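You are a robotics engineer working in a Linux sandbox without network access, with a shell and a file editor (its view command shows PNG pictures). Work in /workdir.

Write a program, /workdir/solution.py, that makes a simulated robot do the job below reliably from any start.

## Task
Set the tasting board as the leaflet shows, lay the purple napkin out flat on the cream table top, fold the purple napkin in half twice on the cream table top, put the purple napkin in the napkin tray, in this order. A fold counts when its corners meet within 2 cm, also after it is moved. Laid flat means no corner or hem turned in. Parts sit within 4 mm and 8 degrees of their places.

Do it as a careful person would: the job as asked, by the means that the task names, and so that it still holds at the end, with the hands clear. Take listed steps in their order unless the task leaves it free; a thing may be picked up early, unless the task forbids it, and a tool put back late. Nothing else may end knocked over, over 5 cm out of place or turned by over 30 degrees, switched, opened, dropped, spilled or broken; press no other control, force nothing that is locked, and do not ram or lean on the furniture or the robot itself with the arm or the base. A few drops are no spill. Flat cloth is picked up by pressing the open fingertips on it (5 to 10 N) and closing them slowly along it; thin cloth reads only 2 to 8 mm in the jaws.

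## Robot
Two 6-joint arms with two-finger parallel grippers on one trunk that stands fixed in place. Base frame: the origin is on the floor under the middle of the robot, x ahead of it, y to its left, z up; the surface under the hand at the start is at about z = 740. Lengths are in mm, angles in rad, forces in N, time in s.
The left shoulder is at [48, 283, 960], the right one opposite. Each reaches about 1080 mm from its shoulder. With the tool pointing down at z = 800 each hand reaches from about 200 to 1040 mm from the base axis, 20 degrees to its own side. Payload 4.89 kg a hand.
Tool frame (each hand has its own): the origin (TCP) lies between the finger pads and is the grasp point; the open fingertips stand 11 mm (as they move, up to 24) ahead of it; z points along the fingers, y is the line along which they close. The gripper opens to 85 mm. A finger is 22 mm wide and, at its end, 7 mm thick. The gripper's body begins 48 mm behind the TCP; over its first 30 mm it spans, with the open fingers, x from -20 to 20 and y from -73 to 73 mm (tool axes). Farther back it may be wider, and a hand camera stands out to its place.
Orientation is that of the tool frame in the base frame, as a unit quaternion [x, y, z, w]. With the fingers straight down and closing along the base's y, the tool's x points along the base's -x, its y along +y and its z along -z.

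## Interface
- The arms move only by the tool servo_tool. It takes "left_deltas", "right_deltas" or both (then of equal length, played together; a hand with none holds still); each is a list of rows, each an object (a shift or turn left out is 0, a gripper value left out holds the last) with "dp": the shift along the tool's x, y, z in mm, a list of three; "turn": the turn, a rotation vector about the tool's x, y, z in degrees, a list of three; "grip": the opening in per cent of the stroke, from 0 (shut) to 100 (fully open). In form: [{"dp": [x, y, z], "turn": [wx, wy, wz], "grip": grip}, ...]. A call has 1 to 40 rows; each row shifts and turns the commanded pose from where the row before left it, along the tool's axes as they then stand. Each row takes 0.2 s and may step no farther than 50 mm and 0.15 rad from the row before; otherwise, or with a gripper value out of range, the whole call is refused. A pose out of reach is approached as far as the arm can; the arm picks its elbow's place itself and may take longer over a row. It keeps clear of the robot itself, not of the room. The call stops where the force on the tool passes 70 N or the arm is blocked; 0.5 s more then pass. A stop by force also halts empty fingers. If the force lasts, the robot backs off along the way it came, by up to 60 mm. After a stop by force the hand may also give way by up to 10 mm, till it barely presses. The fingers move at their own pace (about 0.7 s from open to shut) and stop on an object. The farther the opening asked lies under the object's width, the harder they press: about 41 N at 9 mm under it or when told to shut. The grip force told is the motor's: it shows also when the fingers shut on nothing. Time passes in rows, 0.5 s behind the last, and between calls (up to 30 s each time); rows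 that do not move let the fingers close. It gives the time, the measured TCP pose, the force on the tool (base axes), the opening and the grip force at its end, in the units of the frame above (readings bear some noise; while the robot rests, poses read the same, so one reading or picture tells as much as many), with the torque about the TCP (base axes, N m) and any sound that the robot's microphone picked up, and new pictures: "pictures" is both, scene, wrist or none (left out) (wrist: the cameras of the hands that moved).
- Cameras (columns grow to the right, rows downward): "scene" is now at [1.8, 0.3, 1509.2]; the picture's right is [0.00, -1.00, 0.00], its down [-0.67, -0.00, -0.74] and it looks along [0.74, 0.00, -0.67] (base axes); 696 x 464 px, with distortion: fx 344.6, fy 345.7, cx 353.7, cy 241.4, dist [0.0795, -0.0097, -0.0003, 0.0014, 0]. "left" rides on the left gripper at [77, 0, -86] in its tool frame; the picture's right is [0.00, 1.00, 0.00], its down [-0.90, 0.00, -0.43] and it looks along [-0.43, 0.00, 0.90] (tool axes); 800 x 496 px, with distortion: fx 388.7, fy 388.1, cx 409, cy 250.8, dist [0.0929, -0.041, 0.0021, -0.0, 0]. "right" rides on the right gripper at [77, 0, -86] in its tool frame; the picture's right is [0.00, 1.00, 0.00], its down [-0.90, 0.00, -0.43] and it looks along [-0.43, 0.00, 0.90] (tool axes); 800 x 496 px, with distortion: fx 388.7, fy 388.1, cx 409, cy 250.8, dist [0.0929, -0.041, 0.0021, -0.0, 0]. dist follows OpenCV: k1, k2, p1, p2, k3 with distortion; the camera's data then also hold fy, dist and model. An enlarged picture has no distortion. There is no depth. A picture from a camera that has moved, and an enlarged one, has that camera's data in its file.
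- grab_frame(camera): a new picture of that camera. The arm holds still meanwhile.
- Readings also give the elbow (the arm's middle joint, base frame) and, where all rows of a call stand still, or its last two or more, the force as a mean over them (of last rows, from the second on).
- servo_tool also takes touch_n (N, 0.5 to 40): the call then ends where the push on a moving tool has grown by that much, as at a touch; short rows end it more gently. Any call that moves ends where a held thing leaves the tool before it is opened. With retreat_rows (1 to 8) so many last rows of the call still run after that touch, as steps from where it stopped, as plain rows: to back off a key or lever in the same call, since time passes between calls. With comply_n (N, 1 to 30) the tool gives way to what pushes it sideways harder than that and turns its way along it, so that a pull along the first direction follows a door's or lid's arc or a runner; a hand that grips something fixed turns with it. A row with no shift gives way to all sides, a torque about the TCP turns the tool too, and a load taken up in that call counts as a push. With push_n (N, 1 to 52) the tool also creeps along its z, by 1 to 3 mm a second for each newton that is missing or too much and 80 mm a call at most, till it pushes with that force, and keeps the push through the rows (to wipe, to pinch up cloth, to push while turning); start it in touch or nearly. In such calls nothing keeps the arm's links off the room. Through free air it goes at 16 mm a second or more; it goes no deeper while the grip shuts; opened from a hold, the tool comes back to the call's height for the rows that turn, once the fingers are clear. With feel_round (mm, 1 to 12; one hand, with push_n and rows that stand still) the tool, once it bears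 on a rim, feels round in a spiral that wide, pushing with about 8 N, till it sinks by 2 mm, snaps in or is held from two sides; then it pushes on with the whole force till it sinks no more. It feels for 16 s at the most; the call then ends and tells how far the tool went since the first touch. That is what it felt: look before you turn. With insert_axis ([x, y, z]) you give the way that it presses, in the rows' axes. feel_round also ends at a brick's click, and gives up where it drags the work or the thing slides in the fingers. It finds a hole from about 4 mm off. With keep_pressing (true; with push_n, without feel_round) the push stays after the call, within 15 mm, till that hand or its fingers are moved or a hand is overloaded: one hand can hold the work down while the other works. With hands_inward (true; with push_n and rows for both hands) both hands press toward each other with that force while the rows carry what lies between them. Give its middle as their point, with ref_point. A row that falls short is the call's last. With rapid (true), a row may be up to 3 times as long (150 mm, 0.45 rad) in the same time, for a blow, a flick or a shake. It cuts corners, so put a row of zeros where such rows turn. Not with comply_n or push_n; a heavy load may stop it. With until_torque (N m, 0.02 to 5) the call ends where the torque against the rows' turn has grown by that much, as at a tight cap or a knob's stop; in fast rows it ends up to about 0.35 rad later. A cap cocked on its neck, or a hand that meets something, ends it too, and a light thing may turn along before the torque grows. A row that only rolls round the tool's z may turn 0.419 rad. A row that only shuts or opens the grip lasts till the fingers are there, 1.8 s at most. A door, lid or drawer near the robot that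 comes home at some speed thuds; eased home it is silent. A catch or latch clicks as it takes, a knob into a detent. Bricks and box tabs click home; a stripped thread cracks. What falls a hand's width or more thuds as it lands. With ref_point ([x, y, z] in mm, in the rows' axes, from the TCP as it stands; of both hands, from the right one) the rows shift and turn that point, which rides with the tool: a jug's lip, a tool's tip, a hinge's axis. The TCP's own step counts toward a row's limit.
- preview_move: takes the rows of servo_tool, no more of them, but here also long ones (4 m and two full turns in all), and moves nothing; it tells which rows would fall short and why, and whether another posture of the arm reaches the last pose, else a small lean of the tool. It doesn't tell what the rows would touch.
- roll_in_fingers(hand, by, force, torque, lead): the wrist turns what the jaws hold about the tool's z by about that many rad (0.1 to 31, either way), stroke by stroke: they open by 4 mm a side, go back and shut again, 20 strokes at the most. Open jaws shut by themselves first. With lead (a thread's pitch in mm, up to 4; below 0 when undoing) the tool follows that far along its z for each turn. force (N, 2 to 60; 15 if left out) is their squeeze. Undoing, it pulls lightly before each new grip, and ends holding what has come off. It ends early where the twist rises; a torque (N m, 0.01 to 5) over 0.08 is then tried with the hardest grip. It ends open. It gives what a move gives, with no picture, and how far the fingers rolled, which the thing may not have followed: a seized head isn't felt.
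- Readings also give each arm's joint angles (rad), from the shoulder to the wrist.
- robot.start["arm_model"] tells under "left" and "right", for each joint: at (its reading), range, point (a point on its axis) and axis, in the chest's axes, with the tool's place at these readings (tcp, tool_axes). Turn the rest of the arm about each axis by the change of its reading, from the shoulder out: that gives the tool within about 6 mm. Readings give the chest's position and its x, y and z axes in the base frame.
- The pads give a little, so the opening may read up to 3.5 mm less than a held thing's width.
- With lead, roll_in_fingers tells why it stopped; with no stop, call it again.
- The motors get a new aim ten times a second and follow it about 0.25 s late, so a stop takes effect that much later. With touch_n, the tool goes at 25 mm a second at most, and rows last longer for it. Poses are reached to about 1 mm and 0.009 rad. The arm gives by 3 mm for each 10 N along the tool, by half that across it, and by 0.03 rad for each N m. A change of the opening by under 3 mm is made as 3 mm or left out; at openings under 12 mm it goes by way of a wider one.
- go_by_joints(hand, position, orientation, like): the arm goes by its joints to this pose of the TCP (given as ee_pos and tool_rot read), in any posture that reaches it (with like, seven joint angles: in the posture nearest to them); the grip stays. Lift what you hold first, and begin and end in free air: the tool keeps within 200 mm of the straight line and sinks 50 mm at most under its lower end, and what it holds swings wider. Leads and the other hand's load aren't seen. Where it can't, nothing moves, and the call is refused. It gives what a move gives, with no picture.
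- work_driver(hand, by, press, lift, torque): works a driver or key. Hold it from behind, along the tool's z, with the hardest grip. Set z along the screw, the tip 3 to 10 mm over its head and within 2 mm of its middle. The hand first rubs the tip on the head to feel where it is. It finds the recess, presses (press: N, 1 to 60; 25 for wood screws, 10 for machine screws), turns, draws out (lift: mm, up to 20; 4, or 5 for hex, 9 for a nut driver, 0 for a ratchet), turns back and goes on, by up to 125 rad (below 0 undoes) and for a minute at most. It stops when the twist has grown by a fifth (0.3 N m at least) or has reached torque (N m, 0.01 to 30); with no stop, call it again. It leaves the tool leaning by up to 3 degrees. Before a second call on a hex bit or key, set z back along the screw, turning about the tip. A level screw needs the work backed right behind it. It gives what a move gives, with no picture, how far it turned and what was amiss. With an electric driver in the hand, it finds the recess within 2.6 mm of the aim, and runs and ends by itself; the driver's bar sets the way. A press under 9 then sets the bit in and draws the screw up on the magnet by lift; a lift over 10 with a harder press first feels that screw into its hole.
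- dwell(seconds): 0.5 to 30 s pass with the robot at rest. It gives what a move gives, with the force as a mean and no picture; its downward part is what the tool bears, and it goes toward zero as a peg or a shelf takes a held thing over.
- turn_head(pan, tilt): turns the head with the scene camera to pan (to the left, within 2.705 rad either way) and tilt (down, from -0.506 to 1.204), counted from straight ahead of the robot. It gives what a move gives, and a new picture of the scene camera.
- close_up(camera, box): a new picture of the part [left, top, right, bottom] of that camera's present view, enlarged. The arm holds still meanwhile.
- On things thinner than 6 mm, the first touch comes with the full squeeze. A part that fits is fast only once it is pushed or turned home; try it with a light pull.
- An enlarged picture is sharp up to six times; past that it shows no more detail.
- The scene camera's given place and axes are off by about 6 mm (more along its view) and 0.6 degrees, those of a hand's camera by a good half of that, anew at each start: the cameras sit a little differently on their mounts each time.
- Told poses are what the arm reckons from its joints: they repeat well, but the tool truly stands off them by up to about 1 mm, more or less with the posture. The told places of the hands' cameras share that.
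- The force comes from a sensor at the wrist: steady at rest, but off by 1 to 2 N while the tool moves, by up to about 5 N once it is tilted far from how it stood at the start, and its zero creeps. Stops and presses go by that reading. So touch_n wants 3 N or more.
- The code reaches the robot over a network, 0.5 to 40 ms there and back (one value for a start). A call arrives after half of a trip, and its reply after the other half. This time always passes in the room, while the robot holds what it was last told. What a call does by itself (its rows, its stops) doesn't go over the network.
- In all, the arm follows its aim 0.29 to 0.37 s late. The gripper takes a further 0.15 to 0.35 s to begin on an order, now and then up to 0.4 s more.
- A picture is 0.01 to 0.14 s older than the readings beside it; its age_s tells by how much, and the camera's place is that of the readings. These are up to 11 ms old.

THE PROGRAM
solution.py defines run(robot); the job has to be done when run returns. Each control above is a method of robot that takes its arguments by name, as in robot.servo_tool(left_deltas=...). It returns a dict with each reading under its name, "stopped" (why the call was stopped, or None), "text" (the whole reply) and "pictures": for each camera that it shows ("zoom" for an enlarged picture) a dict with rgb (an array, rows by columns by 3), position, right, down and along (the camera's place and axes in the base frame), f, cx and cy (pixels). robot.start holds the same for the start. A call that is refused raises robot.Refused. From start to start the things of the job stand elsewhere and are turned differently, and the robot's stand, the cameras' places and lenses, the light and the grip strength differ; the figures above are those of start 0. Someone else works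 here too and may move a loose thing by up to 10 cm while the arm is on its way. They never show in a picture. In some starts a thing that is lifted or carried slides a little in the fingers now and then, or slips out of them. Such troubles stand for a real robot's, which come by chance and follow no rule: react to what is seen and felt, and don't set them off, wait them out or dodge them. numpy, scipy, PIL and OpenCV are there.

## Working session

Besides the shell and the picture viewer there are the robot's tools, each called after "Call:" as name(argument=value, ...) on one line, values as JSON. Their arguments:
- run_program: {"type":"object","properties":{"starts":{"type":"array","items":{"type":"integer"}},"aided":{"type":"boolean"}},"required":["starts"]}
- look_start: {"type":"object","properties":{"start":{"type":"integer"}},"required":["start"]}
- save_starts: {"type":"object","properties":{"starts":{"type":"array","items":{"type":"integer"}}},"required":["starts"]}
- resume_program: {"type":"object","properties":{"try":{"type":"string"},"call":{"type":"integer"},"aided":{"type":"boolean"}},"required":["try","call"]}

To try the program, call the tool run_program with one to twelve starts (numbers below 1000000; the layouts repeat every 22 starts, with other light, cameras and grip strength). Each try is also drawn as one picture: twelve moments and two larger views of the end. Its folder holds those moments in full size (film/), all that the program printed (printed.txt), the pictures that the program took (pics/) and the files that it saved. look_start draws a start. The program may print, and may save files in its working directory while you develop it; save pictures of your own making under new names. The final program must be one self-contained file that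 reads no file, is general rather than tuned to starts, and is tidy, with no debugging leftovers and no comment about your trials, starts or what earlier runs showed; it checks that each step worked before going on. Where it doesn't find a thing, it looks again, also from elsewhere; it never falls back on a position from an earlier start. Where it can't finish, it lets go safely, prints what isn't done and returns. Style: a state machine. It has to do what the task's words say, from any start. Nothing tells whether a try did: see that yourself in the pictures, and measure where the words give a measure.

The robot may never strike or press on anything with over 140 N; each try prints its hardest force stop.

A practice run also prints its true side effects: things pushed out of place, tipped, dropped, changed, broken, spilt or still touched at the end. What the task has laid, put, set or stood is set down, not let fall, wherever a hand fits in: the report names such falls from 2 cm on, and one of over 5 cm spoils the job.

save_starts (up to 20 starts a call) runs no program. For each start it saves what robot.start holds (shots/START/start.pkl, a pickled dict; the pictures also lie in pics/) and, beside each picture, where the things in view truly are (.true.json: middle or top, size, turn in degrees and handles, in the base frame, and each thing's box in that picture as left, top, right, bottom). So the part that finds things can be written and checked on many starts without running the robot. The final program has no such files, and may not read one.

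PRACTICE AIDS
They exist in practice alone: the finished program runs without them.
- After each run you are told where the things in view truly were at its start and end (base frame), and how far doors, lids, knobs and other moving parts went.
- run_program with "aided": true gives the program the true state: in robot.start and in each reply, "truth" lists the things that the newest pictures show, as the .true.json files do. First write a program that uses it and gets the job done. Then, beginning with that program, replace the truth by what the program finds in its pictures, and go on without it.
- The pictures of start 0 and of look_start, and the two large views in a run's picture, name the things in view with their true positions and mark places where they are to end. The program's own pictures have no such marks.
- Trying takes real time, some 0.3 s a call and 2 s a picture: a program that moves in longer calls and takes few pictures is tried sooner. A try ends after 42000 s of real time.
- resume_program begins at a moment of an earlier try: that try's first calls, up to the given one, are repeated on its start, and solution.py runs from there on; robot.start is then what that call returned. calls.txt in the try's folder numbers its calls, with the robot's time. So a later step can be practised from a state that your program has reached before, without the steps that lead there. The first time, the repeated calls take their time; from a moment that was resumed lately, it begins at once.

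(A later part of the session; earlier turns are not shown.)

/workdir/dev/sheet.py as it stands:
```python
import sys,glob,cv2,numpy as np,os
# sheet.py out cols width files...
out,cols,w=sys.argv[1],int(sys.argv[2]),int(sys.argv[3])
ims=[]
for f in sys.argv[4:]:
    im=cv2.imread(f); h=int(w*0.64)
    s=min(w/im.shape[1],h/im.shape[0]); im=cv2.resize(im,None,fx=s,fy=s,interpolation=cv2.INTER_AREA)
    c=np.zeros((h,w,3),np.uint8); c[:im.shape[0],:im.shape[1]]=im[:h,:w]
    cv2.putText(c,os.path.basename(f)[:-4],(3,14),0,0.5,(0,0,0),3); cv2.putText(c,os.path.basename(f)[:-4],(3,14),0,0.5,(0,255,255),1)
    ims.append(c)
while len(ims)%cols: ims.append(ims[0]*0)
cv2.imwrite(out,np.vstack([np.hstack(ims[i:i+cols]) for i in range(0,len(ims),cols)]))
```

Call:
run_program(starts=[17,39,61,83,105,127,149,171,193,215], aided=true)

```text
start 17: the program ran to its end; ended at 95 s after 43 calls; force stops 0; side effects: none; picture: runs/021_start17/film.png
truly, at the start (base frame, mm): tasting board middle [1011.0, -95.0, 751.0], turned 77.0 degrees; tasting cup middle [771.0, -143.0, 759.0], turned 41.0 degrees; name sign middle [864.0, -375.0, 778.0], turned -96.0 degrees; tasting cup middle [661.0, -147.0, 759.0], turned -89.0 degrees; name sign middle [858.0, -434.0, 778.0], turned -96.0 degrees; tasting cup middle [695.0, -418.0, 759.0], turned -67.0 degrees; name sign middle [876.0, -255.0, 778.0], turned -96.0 degrees; tasting cup middle [656.0, -278.0, 759.0], turned 145.0 degrees; name sign middle [870.0, -315.0, 778.0], turned -96.0 degrees; purple napkin middle [732.0, 56.0, 756.0], its own corners [[836.0, 76.0, 741.0], [828.0, -16.0, 741.0], [683.0, -28.0, 742.0], [718.0, 160.0, 741.0]], 35% lying open; cream table top top [860.0, 0.0,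 740.0], turned -90.0 degrees; napkin tray top [768.0, 345.0, 745.0], turned -82.0 degrees; sign holder middle [867.0, -345.0, 748.0], turned -96.0 degrees; napkin tray middle [768.0, 345.0, 750.0], turned -82.0 degrees
truly, at the end (base frame, mm): tasting board middle [1030.0, -95.0, 751.0], turned 77.0 degrees; tasting cup middle [771.0, -143.0, 759.0], turned 41.0 degrees; name sign middle [864.0, -375.0, 778.0], turned -96.0 degrees; tasting cup middle [661.0, -147.0, 759.0], turned -89.0 degrees; name sign middle [858.0, -434.0, 778.0], turned -96.0 degrees; tasting cup middle [695.0, -418.0, 759.0], turned -67.0 degrees; name sign middle [876.0, -255.0, 778.0], turned -96.0 degrees; tasting cup middle [656.0, -278.0, 759.0], turned 145.0 degrees; name sign middle [870.0, -315.0, 778.0], turned -96.0 degrees; purple napkin middle [694.0, 44.0, 740.0], its own corners [[846.0, 188.0, 741.0], [830.0, -98.0, 741.0], [553.0, -96.0, 722.0], [569.0, 190.0, 727.0]], 93% lying open; cream table top top [860.0, 0.0, 740.0], turned -90.0 degrees; napkin tray top [768.0, 345.0, 745.0], turned -82.0 degrees; napkin tray middle [768.0, 345.0, 750.0], turned -82.0 degrees; sign holder middle [867.0, -345.0, 748.0], turned -96.0 degrees
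80 24 8 -15 0 2 2 hang: flat [281, 285, 268] 0.96 w [0.0, 0.0] f1 [-277, 2, -14] [-277, 2, -19] 745.0

start 39: the program ran to its end; ended at 91 s after 43 calls; force stops 0; side effects: none; picture: runs/021_start39/film.png
truly, at the start (base frame, mm): tasting board middle [1011.0, -95.0, 751.0], turned 77.0 degrees; tasting cup middle [771.0, -144.0, 759.0], turned 41.0 degrees; name sign middle [864.0, -375.0, 778.0], turned -96.0 degrees; tasting cup middle [661.0, -147.0, 759.0], turned -89.0 degrees; name sign middle [857.0, -435.0, 778.0], turned -96.0 degrees; tasting cup middle [694.0, -418.0, 759.0], turned -67.0 degrees; name sign middle [876.0, -256.0, 778.0], turned -96.0 degrees; tasting cup middle [656.0, -278.0, 759.0], turned 145.0 degrees; name sign middle [870.0, -315.0, 778.0], turned -96.0 degrees; purple napkin middle [732.0, 55.0, 756.0], its own corners [[836.0, 75.0, 741.0], [828.0, -16.0, 741.0], [683.0, -28.0, 742.0], [718.0, 160.0, 741.0]], 35% lying open; cream table top top [860.0, 0.0, 740.0], turned -90.0 degrees; napkin tray top [768.0, 344.0, 745.0], turned -82.0 degrees; sign holder middle [867.0, -345.0, 748.0], turned -96.0 degrees
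truly, at the end (base frame, mm): tasting board middle [1017.0, -97.0, 751.0], turned 78.0 degrees; tasting cup middle [771.0, -144.0, 759.0], turned 41.0 degrees; name sign middle [864.0, -375.0, 778.0], turned -96.0 degrees; tasting cup middle [661.0, -147.0, 759.0], turned -89.0 degrees; name sign middle [857.0, -435.0, 778.0], turned -96.0 degrees; tasting cup middle [694.0, -418.0, 759.0], turned -67.0 degrees; name sign middle [876.0, -256.0, 778.0], turned -96.0 degrees; tasting cup middle [656.0, -278.0, 759.0], turned 145.0 degrees; name sign middle [870.0, -315.0, 778.0], turned -96.0 degrees; purple napkin middle [693.0, 48.0, 740.0], its own corners [[843.0, 192.0, 741.0], [829.0, -95.0, 741.0], [557.0, -97.0, 717.0], [570.0, 192.0, 731.0]], 94% lying open; cream table top top [860.0, 0.0, 740.0], turned -90.0 degrees; napkin tray top [768.0, 344.0, 745.0], turned -82.0 degrees; napkin tray middle [768.0, 344.0, 750.0], turned -82.0 degrees; sign holder middle [867.0, -345.0, 748.0], turned -96.0 degrees
80 24 0 0 25 2 2 drag: flat [281, 291, 277] 0.97 w [0.0, 0.0] f1 [-273, 0, -10] [-272, -2, -24] 747.0

start 61: the program ran to its end; ended at 105 s after 49 calls; force stops 0; side effects: none; picture: runs/021_start61/film.png
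truly, at the start (base frame, mm): tasting board middle [1011.0, -95.0, 751.0], turned 77.0 degrees; tasting cup middle [771.0, -144.0, 759.0], turned 41.0 degrees; name sign middle [864.0, -375.0, 778.0], turned -96.0 degrees; tasting cup middle [661.0, -147.0, 759.0], turned -89.0 degrees; name sign middle [857.0, -435.0, 778.0], turned -96.0 degrees; tasting cup middle [694.0, -418.0, 759.0], turned -67.0 degrees; name sign middle [876.0, -256.0, 778.0], turned -96.0 degrees; tasting cup middle [656.0, -278.0, 759.0], turned 145.0 degrees; name sign middle [870.0, -315.0, 778.0], turned -96.0 degrees; purple napkin middle [732.0, 55.0, 756.0], its own corners [[836.0, 75.0, 741.0], [828.0, -16.0, 741.0], [683.0, -28.0, 742.0], [718.0, 160.0, 741.0]], 35% lying open; cream table top top [860.0, 0.0, 740.0], turned -90.0 degrees; napkin tray top [768.0, 344.0, 745.0], turned -82.0 degrees; sign holder middle [867.0, -345.0, 748.0], turned -96.0 degrees
truly, at the end (base frame, mm): tasting board middle [1034.0, -104.0, 751.0], turned 68.0 degrees; tasting cup middle [771.0, -144.0, 759.0], turned 41.0 degrees; name sign middle [864.0, -375.0, 778.0], turned -96.0 degrees; tasting cup middle [661.0, -147.0, 759.0], turned -89.0 degrees; name sign middle [857.0, -435.0, 778.0], turned -96.0 degrees; tasting cup middle [694.0, -418.0, 759.0], turned -67.0 degrees; name sign middle [876.0, -256.0, 778.0], turned -96.0 degrees; tasting cup middle [656.0, -278.0, 759.0], turned 145.0 degrees; name sign middle [870.0, -315.0, 778.0], turned -96.0 degrees; purple napkin middle [700.0, 44.0, 741.0], its own corners [[851.0, 188.0, 741.0], [836.0, -97.0, 741.0], [556.0, -99.0, 733.0], [564.0, 189.0, 733.0]], 95% lying open; cream table top top [860.0, 0.0, 740.0], turned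 -90.0 degrees; napkin tray top [768.0, 344.0, 745.0], turned -82.0 degrees; napkin tray middle [768.0, 344.0, 750.0], turned -82.0 degrees; sign holder middle [867.0, -345.0, 748.0], turned -96.0 degrees
80 19 5 -15 25 1 1 hang: flat [270, 291, 284] 0.96 w [0.0, 0.0] f1 [-287, 1, -8] [-280, -2, -8] 747.0

start 83: the program ran to its end; ended at 220 s after 108 calls; force stops 0; side effects: none; picture: runs/021_start83/film.png
truly, at the start (base frame, mm): tasting board middle [1011.0, -95.0, 751.0], turned 77.0 degrees; tasting cup middle [771.0, -144.0, 759.0], turned 41.0 degrees; name sign middle [864.0, -375.0, 778.0], turned -96.0 degrees; tasting cup middle [661.0, -147.0, 759.0], turned -89.0 degrees; name sign middle [857.0, -435.0, 778.0], turned -96.0 degrees; tasting cup middle [694.0, -418.0, 759.0], turned -67.0 degrees; name sign middle [876.0, -256.0, 778.0], turned -96.0 degrees; tasting cup middle [656.0, -278.0, 759.0], turned 145.0 degrees; name sign middle [870.0, -315.0, 778.0], turned -96.0 degrees; purple napkin middle [732.0, 55.0, 756.0], its own corners [[836.0, 75.0, 741.0], [828.0, -16.0, 741.0], [683.0, -28.0, 742.0], [718.0, 160.0, 741.0]], 35% lying open; cream table top top [860.0, 0.0, 740.0], turned -90.0 degrees; napkin tray top [768.0, 344.0, 745.0], turned -82.0 degrees; sign holder middle [867.0, -345.0, 748.0], turned -96.0 degrees; napkin tray middle [768.0, 344.0, 750.0], turned -82.0 degrees
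truly, at the end (base frame, mm): tasting board middle [1011.0, -95.0, 751.0], turned 77.0 degrees; tasting cup middle [771.0, -144.0, 759.0], turned 41.0 degrees; name sign middle [864.0, -375.0, 778.0], turned -96.0 degrees; tasting cup middle [661.0, -147.0, 759.0], turned -89.0 degrees; name sign middle [857.0, -435.0, 778.0], turned -96.0 degrees; tasting cup middle [694.0, -418.0, 759.0], turned -67.0 degrees; name sign middle [876.0, -256.0, 778.0], turned -96.0 degrees; tasting cup middle [656.0, -278.0, 759.0], turned 145.0 degrees; name sign middle [870.0, -315.0, 778.0], turned -96.0 degrees; purple napkin middle [761.0, 347.0, 748.0], its own corners [[833.0, 283.0, 746.0], [838.0, 291.0, 751.0], [843.0, 285.0, 751.0], [836.0, 290.0, 747.0]], 26% lying open; cream table top top [860.0, 0.0, 740.0], turned -90.0 degrees; napkin tray top [768.0, 344.0, 745.0], turned -82.0 degrees; napkin tray middle [768.0, 344.0, 750.0], turned -82.0 degrees; sign holder middle [867.0, -345.0, 748.0], turned -96.0 degrees
65 19 0 -15 0 2 1 drag: flat [259, 290, 283] 0.93 w [1.6, 1.6] f1 [-7, -1, 12] [6, -1, 0] 755.0 tn 3 [-1, 6, 11] [-2, -5, 0] w [1.9] f2 [[-6, 0, -2], [4, 2, 2], [7, -4, 2], [-6, 3, -2]] 15 756.0 sl 15 w 3.1 st [[-4, -4, -3], [0, 4, 2], [6, -2, 2], [-2, 3, -2]] 10 [-61, 66]

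start 105: the program ran to its end; ended at 92 s after 43 calls; force stops 0; side effects: none; picture: runs/021_start105/film.png
truly, at the start (base frame, mm): tasting board middle [1011.0, -95.0, 751.0], turned 77.0 degrees; tasting cup middle [771.0, -143.0, 759.0], turned 41.0 degrees; name sign middle [864.0, -375.0, 778.0], turned -96.0 degrees; tasting cup middle [661.0, -147.0, 759.0], turned -89.0 degrees; name sign middle [858.0, -434.0, 778.0], turned -96.0 degrees; tasting cup middle [695.0, -418.0, 759.0], turned -67.0 degrees; name sign middle [876.0, -255.0, 778.0], turned -96.0 degrees; tasting cup middle [656.0, -278.0, 759.0], turned 145.0 degrees; name sign middle [870.0, -315.0, 778.0], turned -96.0 degrees; purple napkin middle [732.0, 56.0, 756.0], its own corners [[836.0, 76.0, 741.0], [828.0, -16.0, 741.0], [683.0, -28.0, 742.0], [718.0, 160.0, 741.0]], 35% lying open; cream table top top [860.0, 0.0, 740.0], turned -90.0 degrees; napkin tray top [768.0, 345.0, 745.0], turned -82.0 degrees; napkin tray middle [768.0, 345.0, 750.0], turned -82.0 degrees
truly, at the end (base frame, mm): tasting board middle [1024.0, -96.0, 751.0], turned 75.0 degrees; tasting cup middle [771.0, -143.0, 759.0], turned 41.0 degrees; name sign middle [864.0, -375.0, 778.0], turned -96.0 degrees; tasting cup middle [612.0, -190.0, 759.0], turned -86.0 degrees; name sign middle [858.0, -434.0, 778.0], turned -96.0 degrees; tasting cup middle [695.0, -418.0, 759.0], turned -67.0 degrees; name sign middle [876.0, -255.0, 778.0], turned -96.0 degrees; tasting cup middle [656.0, -278.0, 759.0], turned 145.0 degrees; name sign middle [870.0, -315.0, 778.0], turned -96.0 degrees; purple napkin middle [689.0, 44.0, 739.0], its own corners [[840.0, 188.0, 741.0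], [825.0, -98.0, 741.0], [557.0, -101.0, 716.0], [567.0, 189.0, 725.0]], 91% lying open; cream table top top [860.0, 0.0, 740.0], turned -90.0 degrees; napkin tray top [768.0, 345.0, 745.0], turned -82.0 degrees; napkin tray middle [768.0, 345.0, 750.0], turned -82.0 degrees; sign holder middle [867.0, -345.0, 748.0], turned -96.0 degrees
80 30 10 -15 0 1 2 hang: flat [282, 292, 282] 0.96 w [0.0, 0.0] f1 [-273, 1, -16] [-268, -3, -25] 745.0

start 127: the program ran to its end; ended at 236 s after 115 calls; force stops 0; side effects: none; picture: runs/021_start127/film.png
truly, at the start (base frame, mm): tasting board middle [1011.0, -95.0, 751.0], turned 77.0 degrees; tasting cup middle [771.0, -144.0, 759.0], turned 41.0 degrees; name sign middle [864.0, -375.0, 778.0], turned -96.0 degrees; tasting cup middle [661.0, -147.0, 759.0], turned -89.0 degrees; name sign middle [857.0, -435.0, 778.0], turned -96.0 degrees; tasting cup middle [694.0, -418.0, 759.0], turned -67.0 degrees; name sign middle [876.0, -256.0, 778.0], turned -96.0 degrees; tasting cup middle [656.0, -278.0, 759.0], turned 145.0 degrees; name sign middle [870.0, -315.0, 778.0], turned -96.0 degrees; purple napkin middle [732.0, 55.0, 756.0], its own corners [[836.0, 75.0, 741.0], [828.0, -16.0, 741.0], [683.0, -28.0, 742.0], [718.0, 160.0, 741.0]], 35% lying open; cream table top top [860.0, 0.0, 740.0], turned -90.0 degrees; napkin tray top [768.0, 344.0, 745.0], turned -82.0 degrees; napkin tray middle [768.0, 344.0, 750.0], turned -82.0 degrees
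truly, at the end (base frame, mm): tasting board middle [1011.0, -95.0, 751.0], turned 77.0 degrees; tasting cup middle [771.0, -144.0, 759.0], turned 41.0 degrees; name sign middle [864.0, -375.0, 778.0], turned -96.0 degrees; tasting cup middle [661.0, -147.0, 759.0], turned -89.0 degrees; name sign middle [857.0, -435.0, 778.0], turned -96.0 degrees; tasting cup middle [694.0, -418.0, 759.0], turned -67.0 degrees; name sign middle [876.0, -256.0, 778.0], turned -96.0 degrees; tasting cup middle [656.0, -278.0, 759.0], turned 145.0 degrees; name sign middle [870.0, -315.0, 778.0], turned -96.0 degrees; purple napkin middle [757.0, 346.0, 748.0], its own corners [[835.0, 290.0, 750.0], [822.0, 284.0, 755.0], [837.0, 286.0, 758.0], [834.0, 289.0, 753.0]], 26% lying open; cream table top top [860.0, 0.0, 740.0], turned -90.0 degrees; napkin tray top [768.0, 344.0, 745.0], turned -82.0 degrees; napkin tray middle [768.0, 344.0, 750.0], turned -82.0 degrees; sign holder middle [867.0, -345.0, 748.0], turned -96.0 degrees
65 24 8 0 25 2 2 drag: flat [269, 291, 282] 0.95 w [10.5, 1.7] f1 [-13, -3, 16] [9, -6, 2] 757.0 tn 3 [-7, 12, 16] [-4, -10, 0] w [2.1, 2.3] f2 [[-2, -4, -5], [-2, 6, 4], [7, 0, 0], [-3, -2, 1]] 11 759.0 sl 11 w 12.8 st [[3, 3, -4], [-10, -3, 1], [5, -1, 4], [2, 2, -1]] 15 [-55, 65]

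start 149: the program ran to its end; ended at 96 s after 43 calls; force stops 0; side effects: none; picture: runs/021_start149/film.png
truly, at the start (base frame, mm): tasting board middle [1011.0, -95.0, 751.0], turned 77.0 degrees; tasting cup middle [771.0, -143.0, 759.0], turned 41.0 degrees; name sign middle [864.0, -375.0, 778.0], turned -96.0 degrees; tasting cup middle [661.0, -147.0, 759.0], turned -89.0 degrees; name sign middle [858.0, -434.0, 778.0], turned -96.0 degrees; tasting cup middle [695.0, -418.0, 759.0], turned -67.0 degrees; name sign middle [876.0, -255.0, 778.0], turned -96.0 degrees; tasting cup middle [656.0, -278.0, 759.0], turned 145.0 degrees; name sign middle [870.0, -315.0, 778.0], turned -96.0 degrees; purple napkin middle [732.0, 56.0, 756.0], its own corners [[836.0, 76.0, 741.0], [828.0, -16.0, 741.0], [683.0, -28.0, 742.0], [718.0, 160.0, 741.0]], 35% lying open; cream table top top [860.0, 0.0, 740.0], turned -90.0 degrees; napkin tray top [768.0, 345.0, 745.0], turned -82.0 degrees; sign holder middle [867.0, -345.0, 748.0], turned -96.0 degrees; napkin tray middle [768.0, 345.0, 750.0], turned -82.0 degrees
truly, at the end (base frame, mm): tasting board middle [1031.0, -95.0, 751.0], turned 79.0 degrees; tasting cup middle [771.0, -143.0, 759.0], turned 41.0 degrees; name sign middle [864.0, -375.0, 778.0], turned -96.0 degrees; tasting cup middle [661.0, -147.0, 759.0], turned -89.0 degrees; name sign middle [858.0, -434.0, 778.0], turned -96.0 degrees; tasting cup middle [695.0, -418.0, 759.0], turned -67.0 degrees; name sign middle [876.0, -255.0, 778.0], turned -96.0 degrees; tasting cup middle [656.0, -278.0, 759.0], turned 145.0 degrees; name sign middle [870.0, -315.0, 778.0], turned -96.0 degrees; purple napkin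 middle [694.0, 44.0, 740.0], its own corners [[845.0, 188.0, 741.0], [831.0, -98.0, 741.0], [552.0, -98.0, 721.0], [569.0, 189.0, 727.0]], 94% lying open; cream table top top [860.0, 0.0, 740.0], turned -90.0 degrees; napkin tray top [768.0, 345.0, 745.0], turned -82.0 degrees; napkin tray middle [768.0, 345.0, 750.0], turned -82.0 degrees; sign holder middle [867.0, -345.0, 748.0], turned -96.0 degrees
88 24 8 -15 25 2 1 hang: flat [283, 292, 283] 0.97 w [0.0, 0.0] f1 [-276, 1, -14] [-279, 0, -20] 745.0

start 171: the program ran to its end; ended at 91 s after 43 calls; force stops 0; side effects: none; picture: runs/021_start171/film.png
truly, at the start (base frame, mm): tasting board middle [1011.0, -95.0, 751.0], turned 77.0 degrees; tasting cup middle [771.0, -143.0, 759.0], turned 41.0 degrees; name sign middle [864.0, -375.0, 778.0], turned -96.0 degrees; tasting cup middle [661.0, -147.0, 759.0], turned -89.0 degrees; name sign middle [858.0, -434.0, 778.0], turned -96.0 degrees; tasting cup middle [695.0, -418.0, 759.0], turned -67.0 degrees; name sign middle [876.0, -255.0, 778.0], turned -96.0 degrees; tasting cup middle [656.0, -278.0, 759.0], turned 145.0 degrees; name sign middle [870.0, -315.0, 778.0], turned -96.0 degrees; purple napkin middle [732.0, 56.0, 756.0], its own corners [[836.0, 76.0, 741.0], [828.0, -16.0, 741.0], [683.0, -28.0, 742.0], [718.0, 160.0, 741.0]], 35% lying open; cream table top top [860.0, 0.0, 740.0], turned -90.0 degrees; napkin tray top [768.0, 345.0, 745.0], turned -82.0 degrees; napkin tray middle [768.0, 345.0, 750.0], turned -82.0 degrees; sign holder middle [867.0, -345.0, 748.0], turned -96.0 degrees
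truly, at the end (base frame, mm): tasting board middle [1011.0, -95.0, 751.0], turned 77.0 degrees; tasting cup middle [771.0, -143.0, 759.0], turned 41.0 degrees; name sign middle [864.0, -375.0, 778.0], turned -96.0 degrees; tasting cup middle [661.0, -147.0, 759.0], turned -89.0 degrees; name sign middle [858.0, -434.0, 778.0], turned -96.0 degrees; tasting cup middle [695.0, -418.0, 759.0], turned -67.0 degrees; name sign middle [876.0, -255.0, 778.0], turned -96.0 degrees; tasting cup middle [656.0, -278.0, 759.0], turned 145.0 degrees; name sign middle [870.0, -315.0, 778.0], turned -96.0 degrees; purple napkin middle [688.0, 47.0, 739.0], its own corners [[837.0, 192.0, 741.0], [824.0, -96.0, 741.0], [563.0, -99.0, 717.0], [567.0, 191.0, 727.0]], 92% lying open; cream table top top [860.0, 0.0, 740.0], turned -90.0 degrees; napkin tray top [768.0, 345.0, 745.0], turned -82.0 degrees; napkin tray middle [768.0, 345.0, 750.0], turned -82.0 degrees; sign holder middle [867.0, -345.0, 748.0], turned -96.0 degrees
88 30 10 0 0 1 2 drag: flat [278, 290, 273] 0.96 w [0.0, 0.0] f1 [-270, -1, -14] [-261, -3, -24] 746.0

start 193: the program ran to its end; ended at 111 s after 58 calls; force stops 0; side effects: none; picture: runs/021_start193/film.png
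truly, at the start (base frame, mm): tasting board middle [1011.0, -95.0, 751.0], turned 77.0 degrees; tasting cup middle [771.0, -143.0, 759.0], turned 41.0 degrees; name sign middle [864.0, -375.0, 778.0], turned -96.0 degrees; tasting cup middle [661.0, -147.0, 759.0], turned -89.0 degrees; name sign middle [858.0, -434.0, 778.0], turned -96.0 degrees; tasting cup middle [695.0, -418.0, 759.0], turned -67.0 degrees; name sign middle [876.0, -255.0, 778.0], turned -96.0 degrees; tasting cup middle [656.0, -278.0, 759.0], turned 145.0 degrees; name sign middle [870.0, -315.0, 778.0], turned -96.0 degrees; purple napkin middle [732.0, 56.0, 756.0], its own corners [[836.0, 76.0, 741.0], [828.0, -16.0, 741.0], [683.0, -28.0, 742.0], [718.0, 160.0, 741.0]], 35% lying open; cream table top top [860.0, 0.0, 740.0], turned -90.0 degrees; napkin tray top [768.0, 345.0, 745.0], turned -82.0 degrees; napkin tray middle [768.0, 345.0, 750.0], turned -82.0 degrees; sign holder middle [867.0, -345.0, 748.0], turned -96.0 degrees
truly, at the end (base frame, mm): tasting board middle [1011.0, -95.0, 751.0], turned 77.0 degrees; tasting cup middle [771.0, -143.0, 759.0], turned 41.0 degrees; name sign middle [864.0, -375.0, 778.0], turned -96.0 degrees; tasting cup middle [661.0, -147.0, 759.0], turned -89.0 degrees; name sign middle [858.0, -434.0, 778.0], turned -96.0 degrees; tasting cup middle [695.0, -418.0, 759.0], turned -67.0 degrees; name sign middle [876.0, -255.0, 778.0], turned -96.0 degrees; tasting cup middle [656.0, -278.0, 759.0], turned 145.0 degrees; name sign middle [870.0, -315.0, 778.0], turned -96.0 degrees; purple napkin middle [699.0, 44.0, 741.0], its own corners [[850.0, 188.0, 741.0], [834.0, -99.0, 741.0], [557.0, -100.0, 729.0], [565.0, 189.0, 731.0]],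 93% lying open; cream table top top [860.0, 0.0, 740.0], turned -90.0 degrees; napkin tray top [768.0, 345.0, 745.0], turned -82.0 degrees; napkin tray middle [768.0, 345.0, 750.0], turned -82.0 degrees; sign holder middle [867.0, -345.0, 748.0], turned -96.0 degrees
80 19 0 0 0 2 2 hang: flat [272, 290, 283] 0.95 w [0.0, 0.0] f1 [-285, 1, -10] [-277, -1, -12] 748.0

start 215: the program ran to its end; ended at 103 s after 49 calls; force stops 0; side effects: none; picture: runs/021_start215/film.png
truly, at the start (base frame, mm): tasting board middle [1011.0, -95.0, 751.0], turned 77.0 degrees; tasting cup middle [771.0, -143.0, 759.0], turned 41.0 degrees; name sign middle [864.0, -375.0, 778.0], turned -96.0 degrees; tasting cup middle [661.0, -147.0, 759.0], turned -89.0 degrees; name sign middle [858.0, -434.0, 778.0], turned -96.0 degrees; tasting cup middle [695.0, -418.0, 759.0], turned -67.0 degrees; name sign middle [876.0, -255.0, 778.0], turned -96.0 degrees; tasting cup middle [656.0, -278.0, 759.0], turned 145.0 degrees; name sign middle [870.0, -315.0, 778.0], turned -96.0 degrees; purple napkin middle [732.0, 56.0, 756.0], its own corners [[836.0, 76.0, 741.0], [828.0, -16.0, 741.0], [683.0, -28.0, 742.0], [718.0, 160.0, 741.0]], 35% lying open; cream table top top [860.0, 0.0, 740.0], turned -90.0 degrees; napkin tray top [768.0, 345.0, 745.0], turned -82.0 degrees; napkin tray middle [768.0, 345.0, 750.0], turned -82.0 degrees; sign holder middle [867.0, -345.0, 748.0], turned -96.0 degrees
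truly, at the end (base frame, mm): tasting board middle [977.0, -58.0, 751.0], turned 85.0 degrees; tasting cup middle [771.0, -143.0, 759.0], turned 41.0 degrees; name sign middle [864.0, -375.0, 778.0], turned -96.0 degrees; tasting cup middle [661.0, -147.0, 759.0], turned -89.0 degrees; name sign middle [858.0, -434.0, 778.0], turned -96.0 degrees; tasting cup middle [695.0, -418.0, 759.0], turned -67.0 degrees; name sign middle [876.0, -255.0, 778.0], turned -96.0 degrees; tasting cup middle [656.0, -278.0, 759.0], turned 145.0 degrees; name sign middle [870.0, -315.0, 778.0], turned -96.0 degrees; purple napkin middle [690.0, 43.0, 740.0], its own corners [[842.0, 185.0, 741.0], [826.0, -100.0, 741.0], [558.0, -102.0, 716.0], [567.0, 188.0, 726.0]], 93% lying open; cream table top top [860.0, 0.0, 740.0], turned -90.0 degrees; napkin tray top [768.0, 345.0, 745.0], turned -82.0 degrees; napkin tray middle [768.0, 345.0, 750.0], turned -82.0 degrees; sign holder middle [867.0, -345.0, 748.0], turned -96.0 degrees
80 27 8 -15 25 2 1 drag: flat [274, 291, 284] 0.95 w [0.0, 0.0] f1 [-275, 3, -15] [-268, -2, -25] 745.0
```

```bash
cd /workdir; grep -A12 "NAP slid" runs/021_start17/log.txt | cut -c1-330 | head -8; echo; sed -n '/NAP released/,$p' runs/021_start83/log.txt | grep -v close_up | cut -c1-190 | sed 's/ F\[[^]]*\]//g; s/ w[0-9]* / /' 
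```

```text
   NAP slid [[846, 188, 741], [830, -98, 741], [551, -96, 725], [569, 190, 727]] 0.94 745.0
 #26 t63.3 w478 l[512.8, 172.7, 836.9] F[-0.7, -0.8, 2.0] w38.4 g0 r[498.9, -79.8, 819.0] F[-2.5, 2.0, -2.2] w37.9 g0  left hand out of reach, approached as far as the arm can: row 27 (row 27: joint 4 at its end (1 is at the shoulder); short by 22.0 mm and 0.
 #27 t65.0 w482 l[520.5, 172.1, 815.1] F[-1.2, -0.4, 1.9] w38.4 g0 r[511.3, -79.8, 796.6] F[-3.3, 1.4, -2.4] w37.9 g0  left hand out of reach, approached as far as the arm can: row 5 (row 5: joint 4 at its end (1 is at the shoulder); short by 7.0 mm and 0.017
 #28 t66.8 w487 l[529.9, 171.1, 792.5] F[-1.2, -0.9, 1.6] w31.2 g0 r[524.5, -80.5, 774.9] F[-3.1, 1.9, -2.4] w31.2 g0  left hand out of reach, approached as far as the arm can: row 6 (row 6: joint 4 at its end (1 is at the shoulder); short by 6.0 mm and 0.017
 #29 t68.3 w491 l[534.6, 171.1, 778.7] F[-1.2, -0.7, 1.5] w21.1 g0 r[530.3, -79.8, 763.2] F[-3.4, 1.8, -2.3] w21.1 g0  left hand out of reach, approached as far as the arm can: row 4 (row 4: joint 4 at its end (1 is at the shoulder); short by 6.0 mm and 0.017
 #30 t69.6 w495 l[535.8, 169.9, 769.3] F[-0.9, -0.7, 2.1] w14.4 g0 r[532.4, -79.7, 755.6] F[-3.2, 1.8, -2.7] w14.0 g0  left hand out of reach, approached as far as the arm can: row 3 (row 3: joint 4 at its end (1 is at the shoulder); short by 6.0 mm and 0.017
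 #31 t70.8 w502 l[540.7, 170.4, 762.2] F[-1.4, -0.7, 1.9] w14.4 g0 r[539.7, -79.9, 752.6] F[-3.7, 2.2, -2.5] w14.0 g0  left hand out of reach, approached as far as the arm can: row 3 (row 3: joint 4 at its end (1 is at the shoulder); short by 5.0 mm and 0.017
 #32 t72.3 w514 l[541.7, 170.5, 759.0] F[-1.0, -0.8, 1.6] w0.0 g17 r[543.8, -80.0, 747.5] F[-3.4, 1.7, -3.0] w0.0 g18  left hand out of reach, approached as far as the arm can: row 1 (row 1: joint 4 at its end (1 is at the shoulder); short by 12.0 mm and 0.01

   NAP released [[888, 189, 741], [869, -99, 741], [610, -99, 741], [605, 191, 741]] 0.93 755.0
 #20 t46.3 l[619.5, 194.4, 833.8] w70.1 g0 r[618.2, -105.2, 833.1] w70.4 g0 
 #21 t50.9 l[678.8, 135.4, 765.3] w70.1 g0 r[678.9, -44.3, 765.1] w70.4 g0 
 #22 t53.0 l[679.4, 135.0, 757.0] w71.6 g4 r[679.0, -44.0, 757.2] w70.1 g4 push_n 
 #23 t54.7 l[642.6, 135.1, 756.9] w71.6 g3 r[642.3, -44.4, 757.2] w69.8 g3 push_n 
 #24 t55.7 l[640.7, 135.2, 790.6] w70.1 g0 r[640.9, -45.0, 790.6] w71.6 g0 stopped in row 3 (left hand): the held thing left the tool; the comman
 #25 t56.6 l[640.8, 135.0, 790.7] w70.1 g0 r[641.0, -44.9, 790.5] w71.6 g0 pictures 
   NAP slid [[852, 188, 741], [834, -98, 741], [563, -100, 735], [566, 191, 736]] 0.94 752.0
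 #26 t63.0 l[540.9, 175.1, 734.9] w38.1 g0 r[539.8, -84.1, 735.2] w38.4 g0 
 #27 t64.3 l[552.0, 175.3, 736.0] w38.1 g0 r[552.1, -83.8, 735.4] w38.4 g0 
 #28 t65.3 l[550.9, 174.4, 743.1] w31.3 g0 r[551.0, -84.1, 744.0] w30.4 g0 
 #29 t67.0 l[548.4, 175.3, 750.4] w21.1 g0 r[549.1, -84.0, 750.0] w21.7 g0 
 #30 t68.5 l[547.2, 175.5, 754.5] w13.9 g0 r[547.2, -84.2, 754.2] w12.7 g1 
 #31 t69.3 l[548.1, 174.4, 755.4] w14.3 g0 r[548.3, -84.1, 755.4] w12.7 g1 
 #32 t71.0 l[545.1, 175.4, 754.4] w1.6 g27 r[545.2, -84.3, 754.8] w1.6 g7 
 #33 t71.8 l[545.1, 175.4, 754.4] w1.6 g27 r[545.2, -84.2, 754.8] w1.6 g7 pictures 
   NAP f1 held [[852, 188, 741], [834, -98, 741], [563, -98, 747], [565, 191, 745]] 0.95 752.0
DEPTH left [[2, 16]]
DEPTH right [[5, -14]]
 #34 t76.3 l[783.4, 172.7, 848.3] w1.6 g27 r[767.9, -84.2, 843.7] w1.6 g7 
 #35 t77.2 l[783.2, 173.0, 847.8] w1.6 g27 r[767.5, -84.0, 843.4] w1.6 g7 pictures 
   NAP f1 over [[853, 188, 741], [834, -98, 741], [763, -97, 826], [778, 189, 827]] 0.5 831.0
DEPTH left [[3, 16]]
DEPTH right [[6, -13]]
 #36 t79.5 l[858.2, 172.6, 771.7] w1.6 g26 r[835.1, -84.0, 769.6] w1.6 g7 
 #37 t80.3 l[858.2, 172.5, 771.7] w1.6 g27 r[835.0, -84.0, 769.8] w1.6 g6 pictures 
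   NAP f1 over [[867, 188, 741], [835, -98, 741], [830, -98, 752], [853, 188, 751]] 0.49 758.0
 #38 t81.8 l[865.9, 172.4, 772.0] w21.7 g0 r[843.2, -84.0, 771.0] w21.7 g0 
 #39 t83.5 l[880.5, 172.3, 801.7] w21.7 g0 r[854.1, -85.0, 795.4] w21.7 g0  right hand out of reach, approached as far as the arm can: row 5 (row 5:
 #40 t87.1 l[789.0, 43.9, 982.4] w84.9 g0 r[559.0, -419.1, 1025.1] w85.2 g0 
 #41 t88.0 l[789.2, 44.2, 983.5] w84.9 g0 pictures 
   NAP fold1 [[871, 188, 741], [836, -98, 741], [842, -99, 741], [864, 187, 753]] 0.5 755.0
POSE [-87, -5] -84.31
 #44 t89.5 l[789.2, 44.2, 983.4] w70.1 g0 r[559.6, -418.3, 1024.9] w70.1 g0 
 #45 t93.1 l[792.6, 149.1, 764.9] w70.1 g0 r[775.2, -50.3, 764.3] w70.1 g0 
 #46 t94.7 l[792.7, 149.4, 757.5] w71.6 g3 r[775.5, -50.7, 757.0] w71.6 g3 push_n 
 #47 t99.1 l[836.7, 46.5, 757.6] w71.3 g4 r[635.9, 41.7, 757.3] w70.7 g3 push_n 
 #48 t100.4 l[835.3, 46.2, 798.7] w70.1 g0 r[634.8, 42.1, 798.7] w69.1 g0 stopped in row 4 (left hand): the held thing left the tool; the comman
 #49 t105.6 l[759.4, 44.7, 1024.7] w84.9 g0 r[559.9, -420.4, 1023.7] w85.2 g0 
 #50 t106.5 l[759.4, 44.7, 1024.6] w84.9 g0 pictures 
   NAP turned [[882, -28, 741], [594, -23, 741], [593, -29, 741], [881, -21, 753]] 0.51 754.0
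POSE [-40, 0] -0.3
 #51 t107.5 r[559.5, -470.1, 1023.9] w85.2 g0 
 #52 t109.0 l[759.4, 44.7, 1024.6] w80.0 g0 
 #53 t112.6 l[735.8, 45.2, 761.3] w80.0 g0 
 #54 t114.7 l[736.3, 45.0, 753.9] w81.2 g6 push_n 
 #55 t117.0 l[697.6, 44.5, 753.7] w81.5 g5 push_n 
 #56 t117.9 l[696.2, 45.3, 784.7] w80.0 g0 stopped in row 3 (left hand): the held thing left the tool; the comman
 #57 t121.0 l[760.1, 44.9, 1023.1] w84.9 g0 r[561.0, -419.2, 1023.8] w85.2 g0 
 #58 t121.8 l[760.0, 44.9, 1023.1] w84.9 g0 pictures 
   NAP turned [[846, -28, 741], [558, -23, 738], [556, -28, 738], [844, -21, 752]] 0.5 754.0
POSE [-4, 0] -0.2
 #59 t122.9 r[559.5, -470.4, 1024.1] w85.2 g0 
 #60 t123.9 l[760.0, 44.9, 1023.2] w80.0 g0 
 #61 t127.6 l[698.8, 44.4, 761.7] w80.0 g0 
 #62 t129.7 l[699.2, 44.5, 753.6] w82.2 g6 push_n 
 #63 t130.7 l[696.4, 44.7, 753.7] w81.5 g5 push_n 
 #64 t131.7 l[694.9, 44.6, 790.3] w79.0 g0 stopped in row 3 (left hand): the held thing left the tool; the comman
 #65 t134.8 l[759.8, 44.6, 1024.0] w85.2 g0 r[559.7, -419.8, 1024.4] w85.2 g0 
 #66 t135.6 l[759.8, 44.5, 1023.9] w85.2 g0 pictures 
   NAP turned [[844, -27, 741], [558, -23, 738], [556, -28, 738], [843, -21, 752]] 0.5 754.0
POSE [-2, 0] -0.3
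 #67 t142.3 l[542.3, 40.5, 736.0] w42.5 g0 
 #68 t143.3 l[552.7, 39.4, 737.6] w42.5 g0 
 #69 t145.0 l[551.6, 39.6, 744.9] w33.2 g0 
 #70 t146.7 l[549.6, 39.2, 750.8] w22.3 g0 
 #71 t148.2 l[546.5, 39.3, 754.0] w14.3 g0 
 #72 t149.0 l[548.5, 40.2, 755.8] w14.3 g0 
 #73 t150.7 l[545.1, 39.2, 753.8] w1.9 g27 
 #74 t151.5 l[545.1, 39.2, 753.8] w1.9 g27 pictures 
   NAP f2 held [[844, -27, 741], [557, -23, 740], [554, -29, 740], [843, -21, 752]] 0.5 754.0
DEPTH left [[10, -68], [7, -62]]
 #75 t156.2 l[772.0, 41.0, 850.1] w1.9 g27 
 #76 t157.0 l[771.9, 41.1, 850.0] w1.9 g27 pictures 
   NAP f2 over [[844, -27, 741], [781, -18, 825], [787, -24, 828], [843, -21, 752]] 0.28 842.0
DEPTH left [[6, -65], [2, -59]]
 #77 t159.3 l[844.8, 38.4, 773.7] w1.9 g27 
 #78 t160.1 l[844.8, 38.3, 773.7] w1.9 g27 pictures 
   NAP f2 over [[846, -28, 741], [847, -24, 757], [849, -31, 758], [846, -24, 744]] 0.25 764.0
 #79 t161.6 l[852.2, 38.2, 775.4] w22.0 g0 
 #80 t163.0 l[859.2, 39.3, 790.7] w22.0 g0  left hand out of reach, approached as far as the arm can: row 4 (row 4: joint 3 at its end (1 is at the shoulder); short 
 #81 t166.2 l[789.7, 43.9, 943.8] w84.9 g0 r[560.0, -419.7, 1024.1] w85.2 g0 
 #82 t167.1 l[789.1, 43.7, 944.1] w84.9 g0 pictures 
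   NAP fold2 [[846, -28, 741], [856, -26, 744], [859, -32, 744], [846, -25, 741]] 0.27 756.0
 #84 t168.5 l[789.1, 43.7, 944.1] w70.1 g0 
 #85 t170.3 l[782.6, 42.4, 771.9] w70.1 g0 
 #86 t171.7 l[782.6, 42.4, 759.1] w70.1 g1 push_n 
 #87 t175.6 l[613.9, 85.0, 758.2] w71.3 g3 push_n 
 #88 t177.2 l[611.6, 85.2, 832.3] w70.1 g0 
 #89 t178.7 l[719.8, 45.3, 944.5] w84.9 g0 r[559.8, -419.8, 1024.2] w85.2 g0 
 #90 t179.5 l[719.7, 45.4, 944.6] w84.9 g0 pictures 
   NAP slid [[677, 14, 741], [686, 16, 744], [690, 10, 744], [677, 17, 741]] 0.26 753.0
 #91 t186.2 l[544.2, 79.6, 744.1] w56.7 g0 
 #92 t187.4 l[555.9, 79.7, 744.1] w56.7 g0 
 #93 t188.4 l[554.6, 78.9, 752.3] w48.7 g0 
 #94 t190.1 l[552.8, 79.0, 757.1] w38.1 g0 
 #95 t191.6 l[550.6, 80.1, 760.9] w28.8 g0 
 #96 t192.5 l[550.6, 79.2, 762.0] w28.8 g0 
 #97 t194.1 l[545.5, 78.8, 755.8] w3.1 g27 
 #98 t194.9 l[545.5, 78.8, 755.8] w3.1 g26 pictures 
   NAP p4 [[677, 13, 741], [683, 16, 744], [689, 10, 744], [678, 17, 742]] 0.26 760.0
 #99 t198.4 l[664.0, 78.6, 952.5] w2.8 g26 
 #100 t204.2 l[952.6, 369.5, 952.7] w2.8 g27 
 #101 t205.1 l[952.6, 369.3, 952.5] w2.8 g27 pictures 
   NAP hung [[941, 303, 813], [977, 312, 812], [966, 305, 805], [966, 311, 810]] 0.07 955.0
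 #102 t210.6 l[707.0, 335.1, 776.8] w3.1 g27 
 #103 t211.4 l[707.0, 335.1, 776.8] w3.1 g27 pictures 
   NAP stow held [[835, 283, 746], [840, 291, 751], [845, 285, 751], [837, 291, 747]] 0.24 780.0
 #104 t212.8 l[698.9, 334.1, 775.9] w22.0 g0 
 #105 t215.5 l[675.0, 330.2, 841.1] w22.0 g0 
 #106 t219.2 l[798.0, 343.6, 953.8] w85.2 g0 r[560.0, -419.8, 1024.3] w85.2 g0 
 #107 t220.1 l[798.1, 343.5, 953.8] w85.2 g0 pictures 
   NAP stow [[833, 283, 746], [838, 291, 751], [843, 285, 751], [836, 290, 747]] 0.26 762.0
END 1467.87
```

```bash
cd /workdir; for s in 83 127; do python3 - <<EOF
import pickle,glob,os
fs=sorted(glob.glob('runs/021_start$s/pics/*.png')); print([os.path.basename(f)[:-4] for f in fs][9:])
EOF
done; sed -n '/NAP released/,$p' runs/021_start127/log.txt | grep -E "NAP|DEPTH" | cut -c1-150
```

```text
['033_left', '033_right', '044_left', '044_right', '047_left', '047_right', '049_left', '049_right', '055_left', '056_zoom', '057_zoom', '067_left', '077_left', '087_left', '097_left', '099_left', '102_left', '106_left', '107_zoom', '116_left', '125_left', '129_left', '132_left', '136_left', '137_zoom']
['033_left', '033_right', '041_left', '041_right', '051_left', '051_right', '054_left', '054_right', '056_left', '056_right', '062_left', '063_zoom', '064_zoom', '073_left', '083_left', '093_left', '103_left', '103_right', '104_left', '104_right', '106_left', '106_right', '109_left', '109_right', '113_left', '115_zoom', '123_left', '132_left', '136_left', '138_left', '143_left', '144_zoom']
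   NAP released [[884, 199, 741], [875, -90, 741], [606, -100, 742], [602, 191, 741]] 0.95 753.0
   NAP slid [[848, 190, 741], [832, -97, 741], [554, -99, 734], [566, 190, 729]] 0.93 750.0
   NAP slid [[844, 189, 741], [829, -97, 741], [554, -100, 729], [569, 188, 726]] 0.93 748.0
   NAP f1 held [[843, 189, 741], [829, -97, 741], [542, -87, 756], [568, 186, 735]] 0.93 758.0
DEPTH left [[-4, 14]]
DEPTH right [[28, -3]]
   NAP f1 over [[849, 189, 741], [826, -95, 741], [740, -95, 838], [770, 177, 816]] 0.5 838.0
DEPTH left [[-9, 4]]
DEPTH right [[27, -3]]
   NAP f1 over [[886, 183, 741], [821, -91, 741], [800, -93, 773], [852, 186, 742]] 0.48 773.0
   NAP fold1 [[887, 186, 741], [823, -92, 741], [832, -98, 743], [874, 183, 757]] 0.5 757.0
   NAP turned [[880, -30, 741], [595, -22, 741], [590, -32, 743], [874, -18, 757]] 0.52 757.0
   NAP turned [[844, -30, 741], [559, -21, 739], [554, -32, 739], [837, -17, 757]] 0.51 757.0
   NAP turned [[842, -30, 741], [558, -21, 739], [554, -31, 739], [835, -18, 757]] 0.51 757.0
   NAP  [[842, -30, 741], [558, -21, 747], [553, -31, 750], [835, -17, 757]] 0.51 757.0
   NAP f2 held [[842, -30, 741], [558, -21, 747], [553, -31, 750], [835, -17, 757]] 0.51 757.0
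DEPTH right [[15, -18], [10, -8]]
DEPTH left [[13, -13]]
   NAP f2 over [[842, -30, 741], [759, -18, 832], [759, -28, 835], [835, -17, 757]] 0.28 840.0
DEPTH right [[13, -18], [10, -8]]
DEPTH left [[11, -13]]
   NAP f2 over [[845, -28, 741], [828, -18, 761], [828, -28, 765], [841, -24, 753]] 0.24 769.0
   NAP fold2 [[846, -30, 741], [846, -21, 750], [855, -27, 746], [845, -28, 747]] 0.27 759.0
   NAP slid [[679, 12, 741], [679, 21, 749], [688, 14, 746], [678, 13, 747]] 0.25 751.0
   NAP p4 [[679, 12, 741], [679, 21, 749], [688, 14, 746], [678, 13, 747]] 0.25 758.0
   NAP hung [[934, 321, 803], [986, 304, 829], [958, 310, 804], [958, 319, 805]] 0.07 955.0
   NAP stow held [[842, 290, 750], [830, 284, 755], [844, 286, 758], [841, 289, 754]] 0.24 781.0
   NAP stow [[835, 290, 750], [822, 284, 755], [837, 286, 758], [834, 289, 753]] 0.26 768.0
```

```bash
cd /workdir; R=runs/021_start83/pics; Q=runs/021_start127/pics; python3 dev/sheet.py pics/a.png 4 500 $R/044_left.png $R/047_left.png $R/049_left.png $R/049_right.png $R/055_left.png $R/087_left.png $R/099_left.png $R/102_left.png $R/106_left.png $R/125_left.png $R/132_left.png $R/136_left.png $Q/051_right.png $Q/056_left.png $Q/113_left.png $Q/143_left.png
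```

```text
(no output)
```

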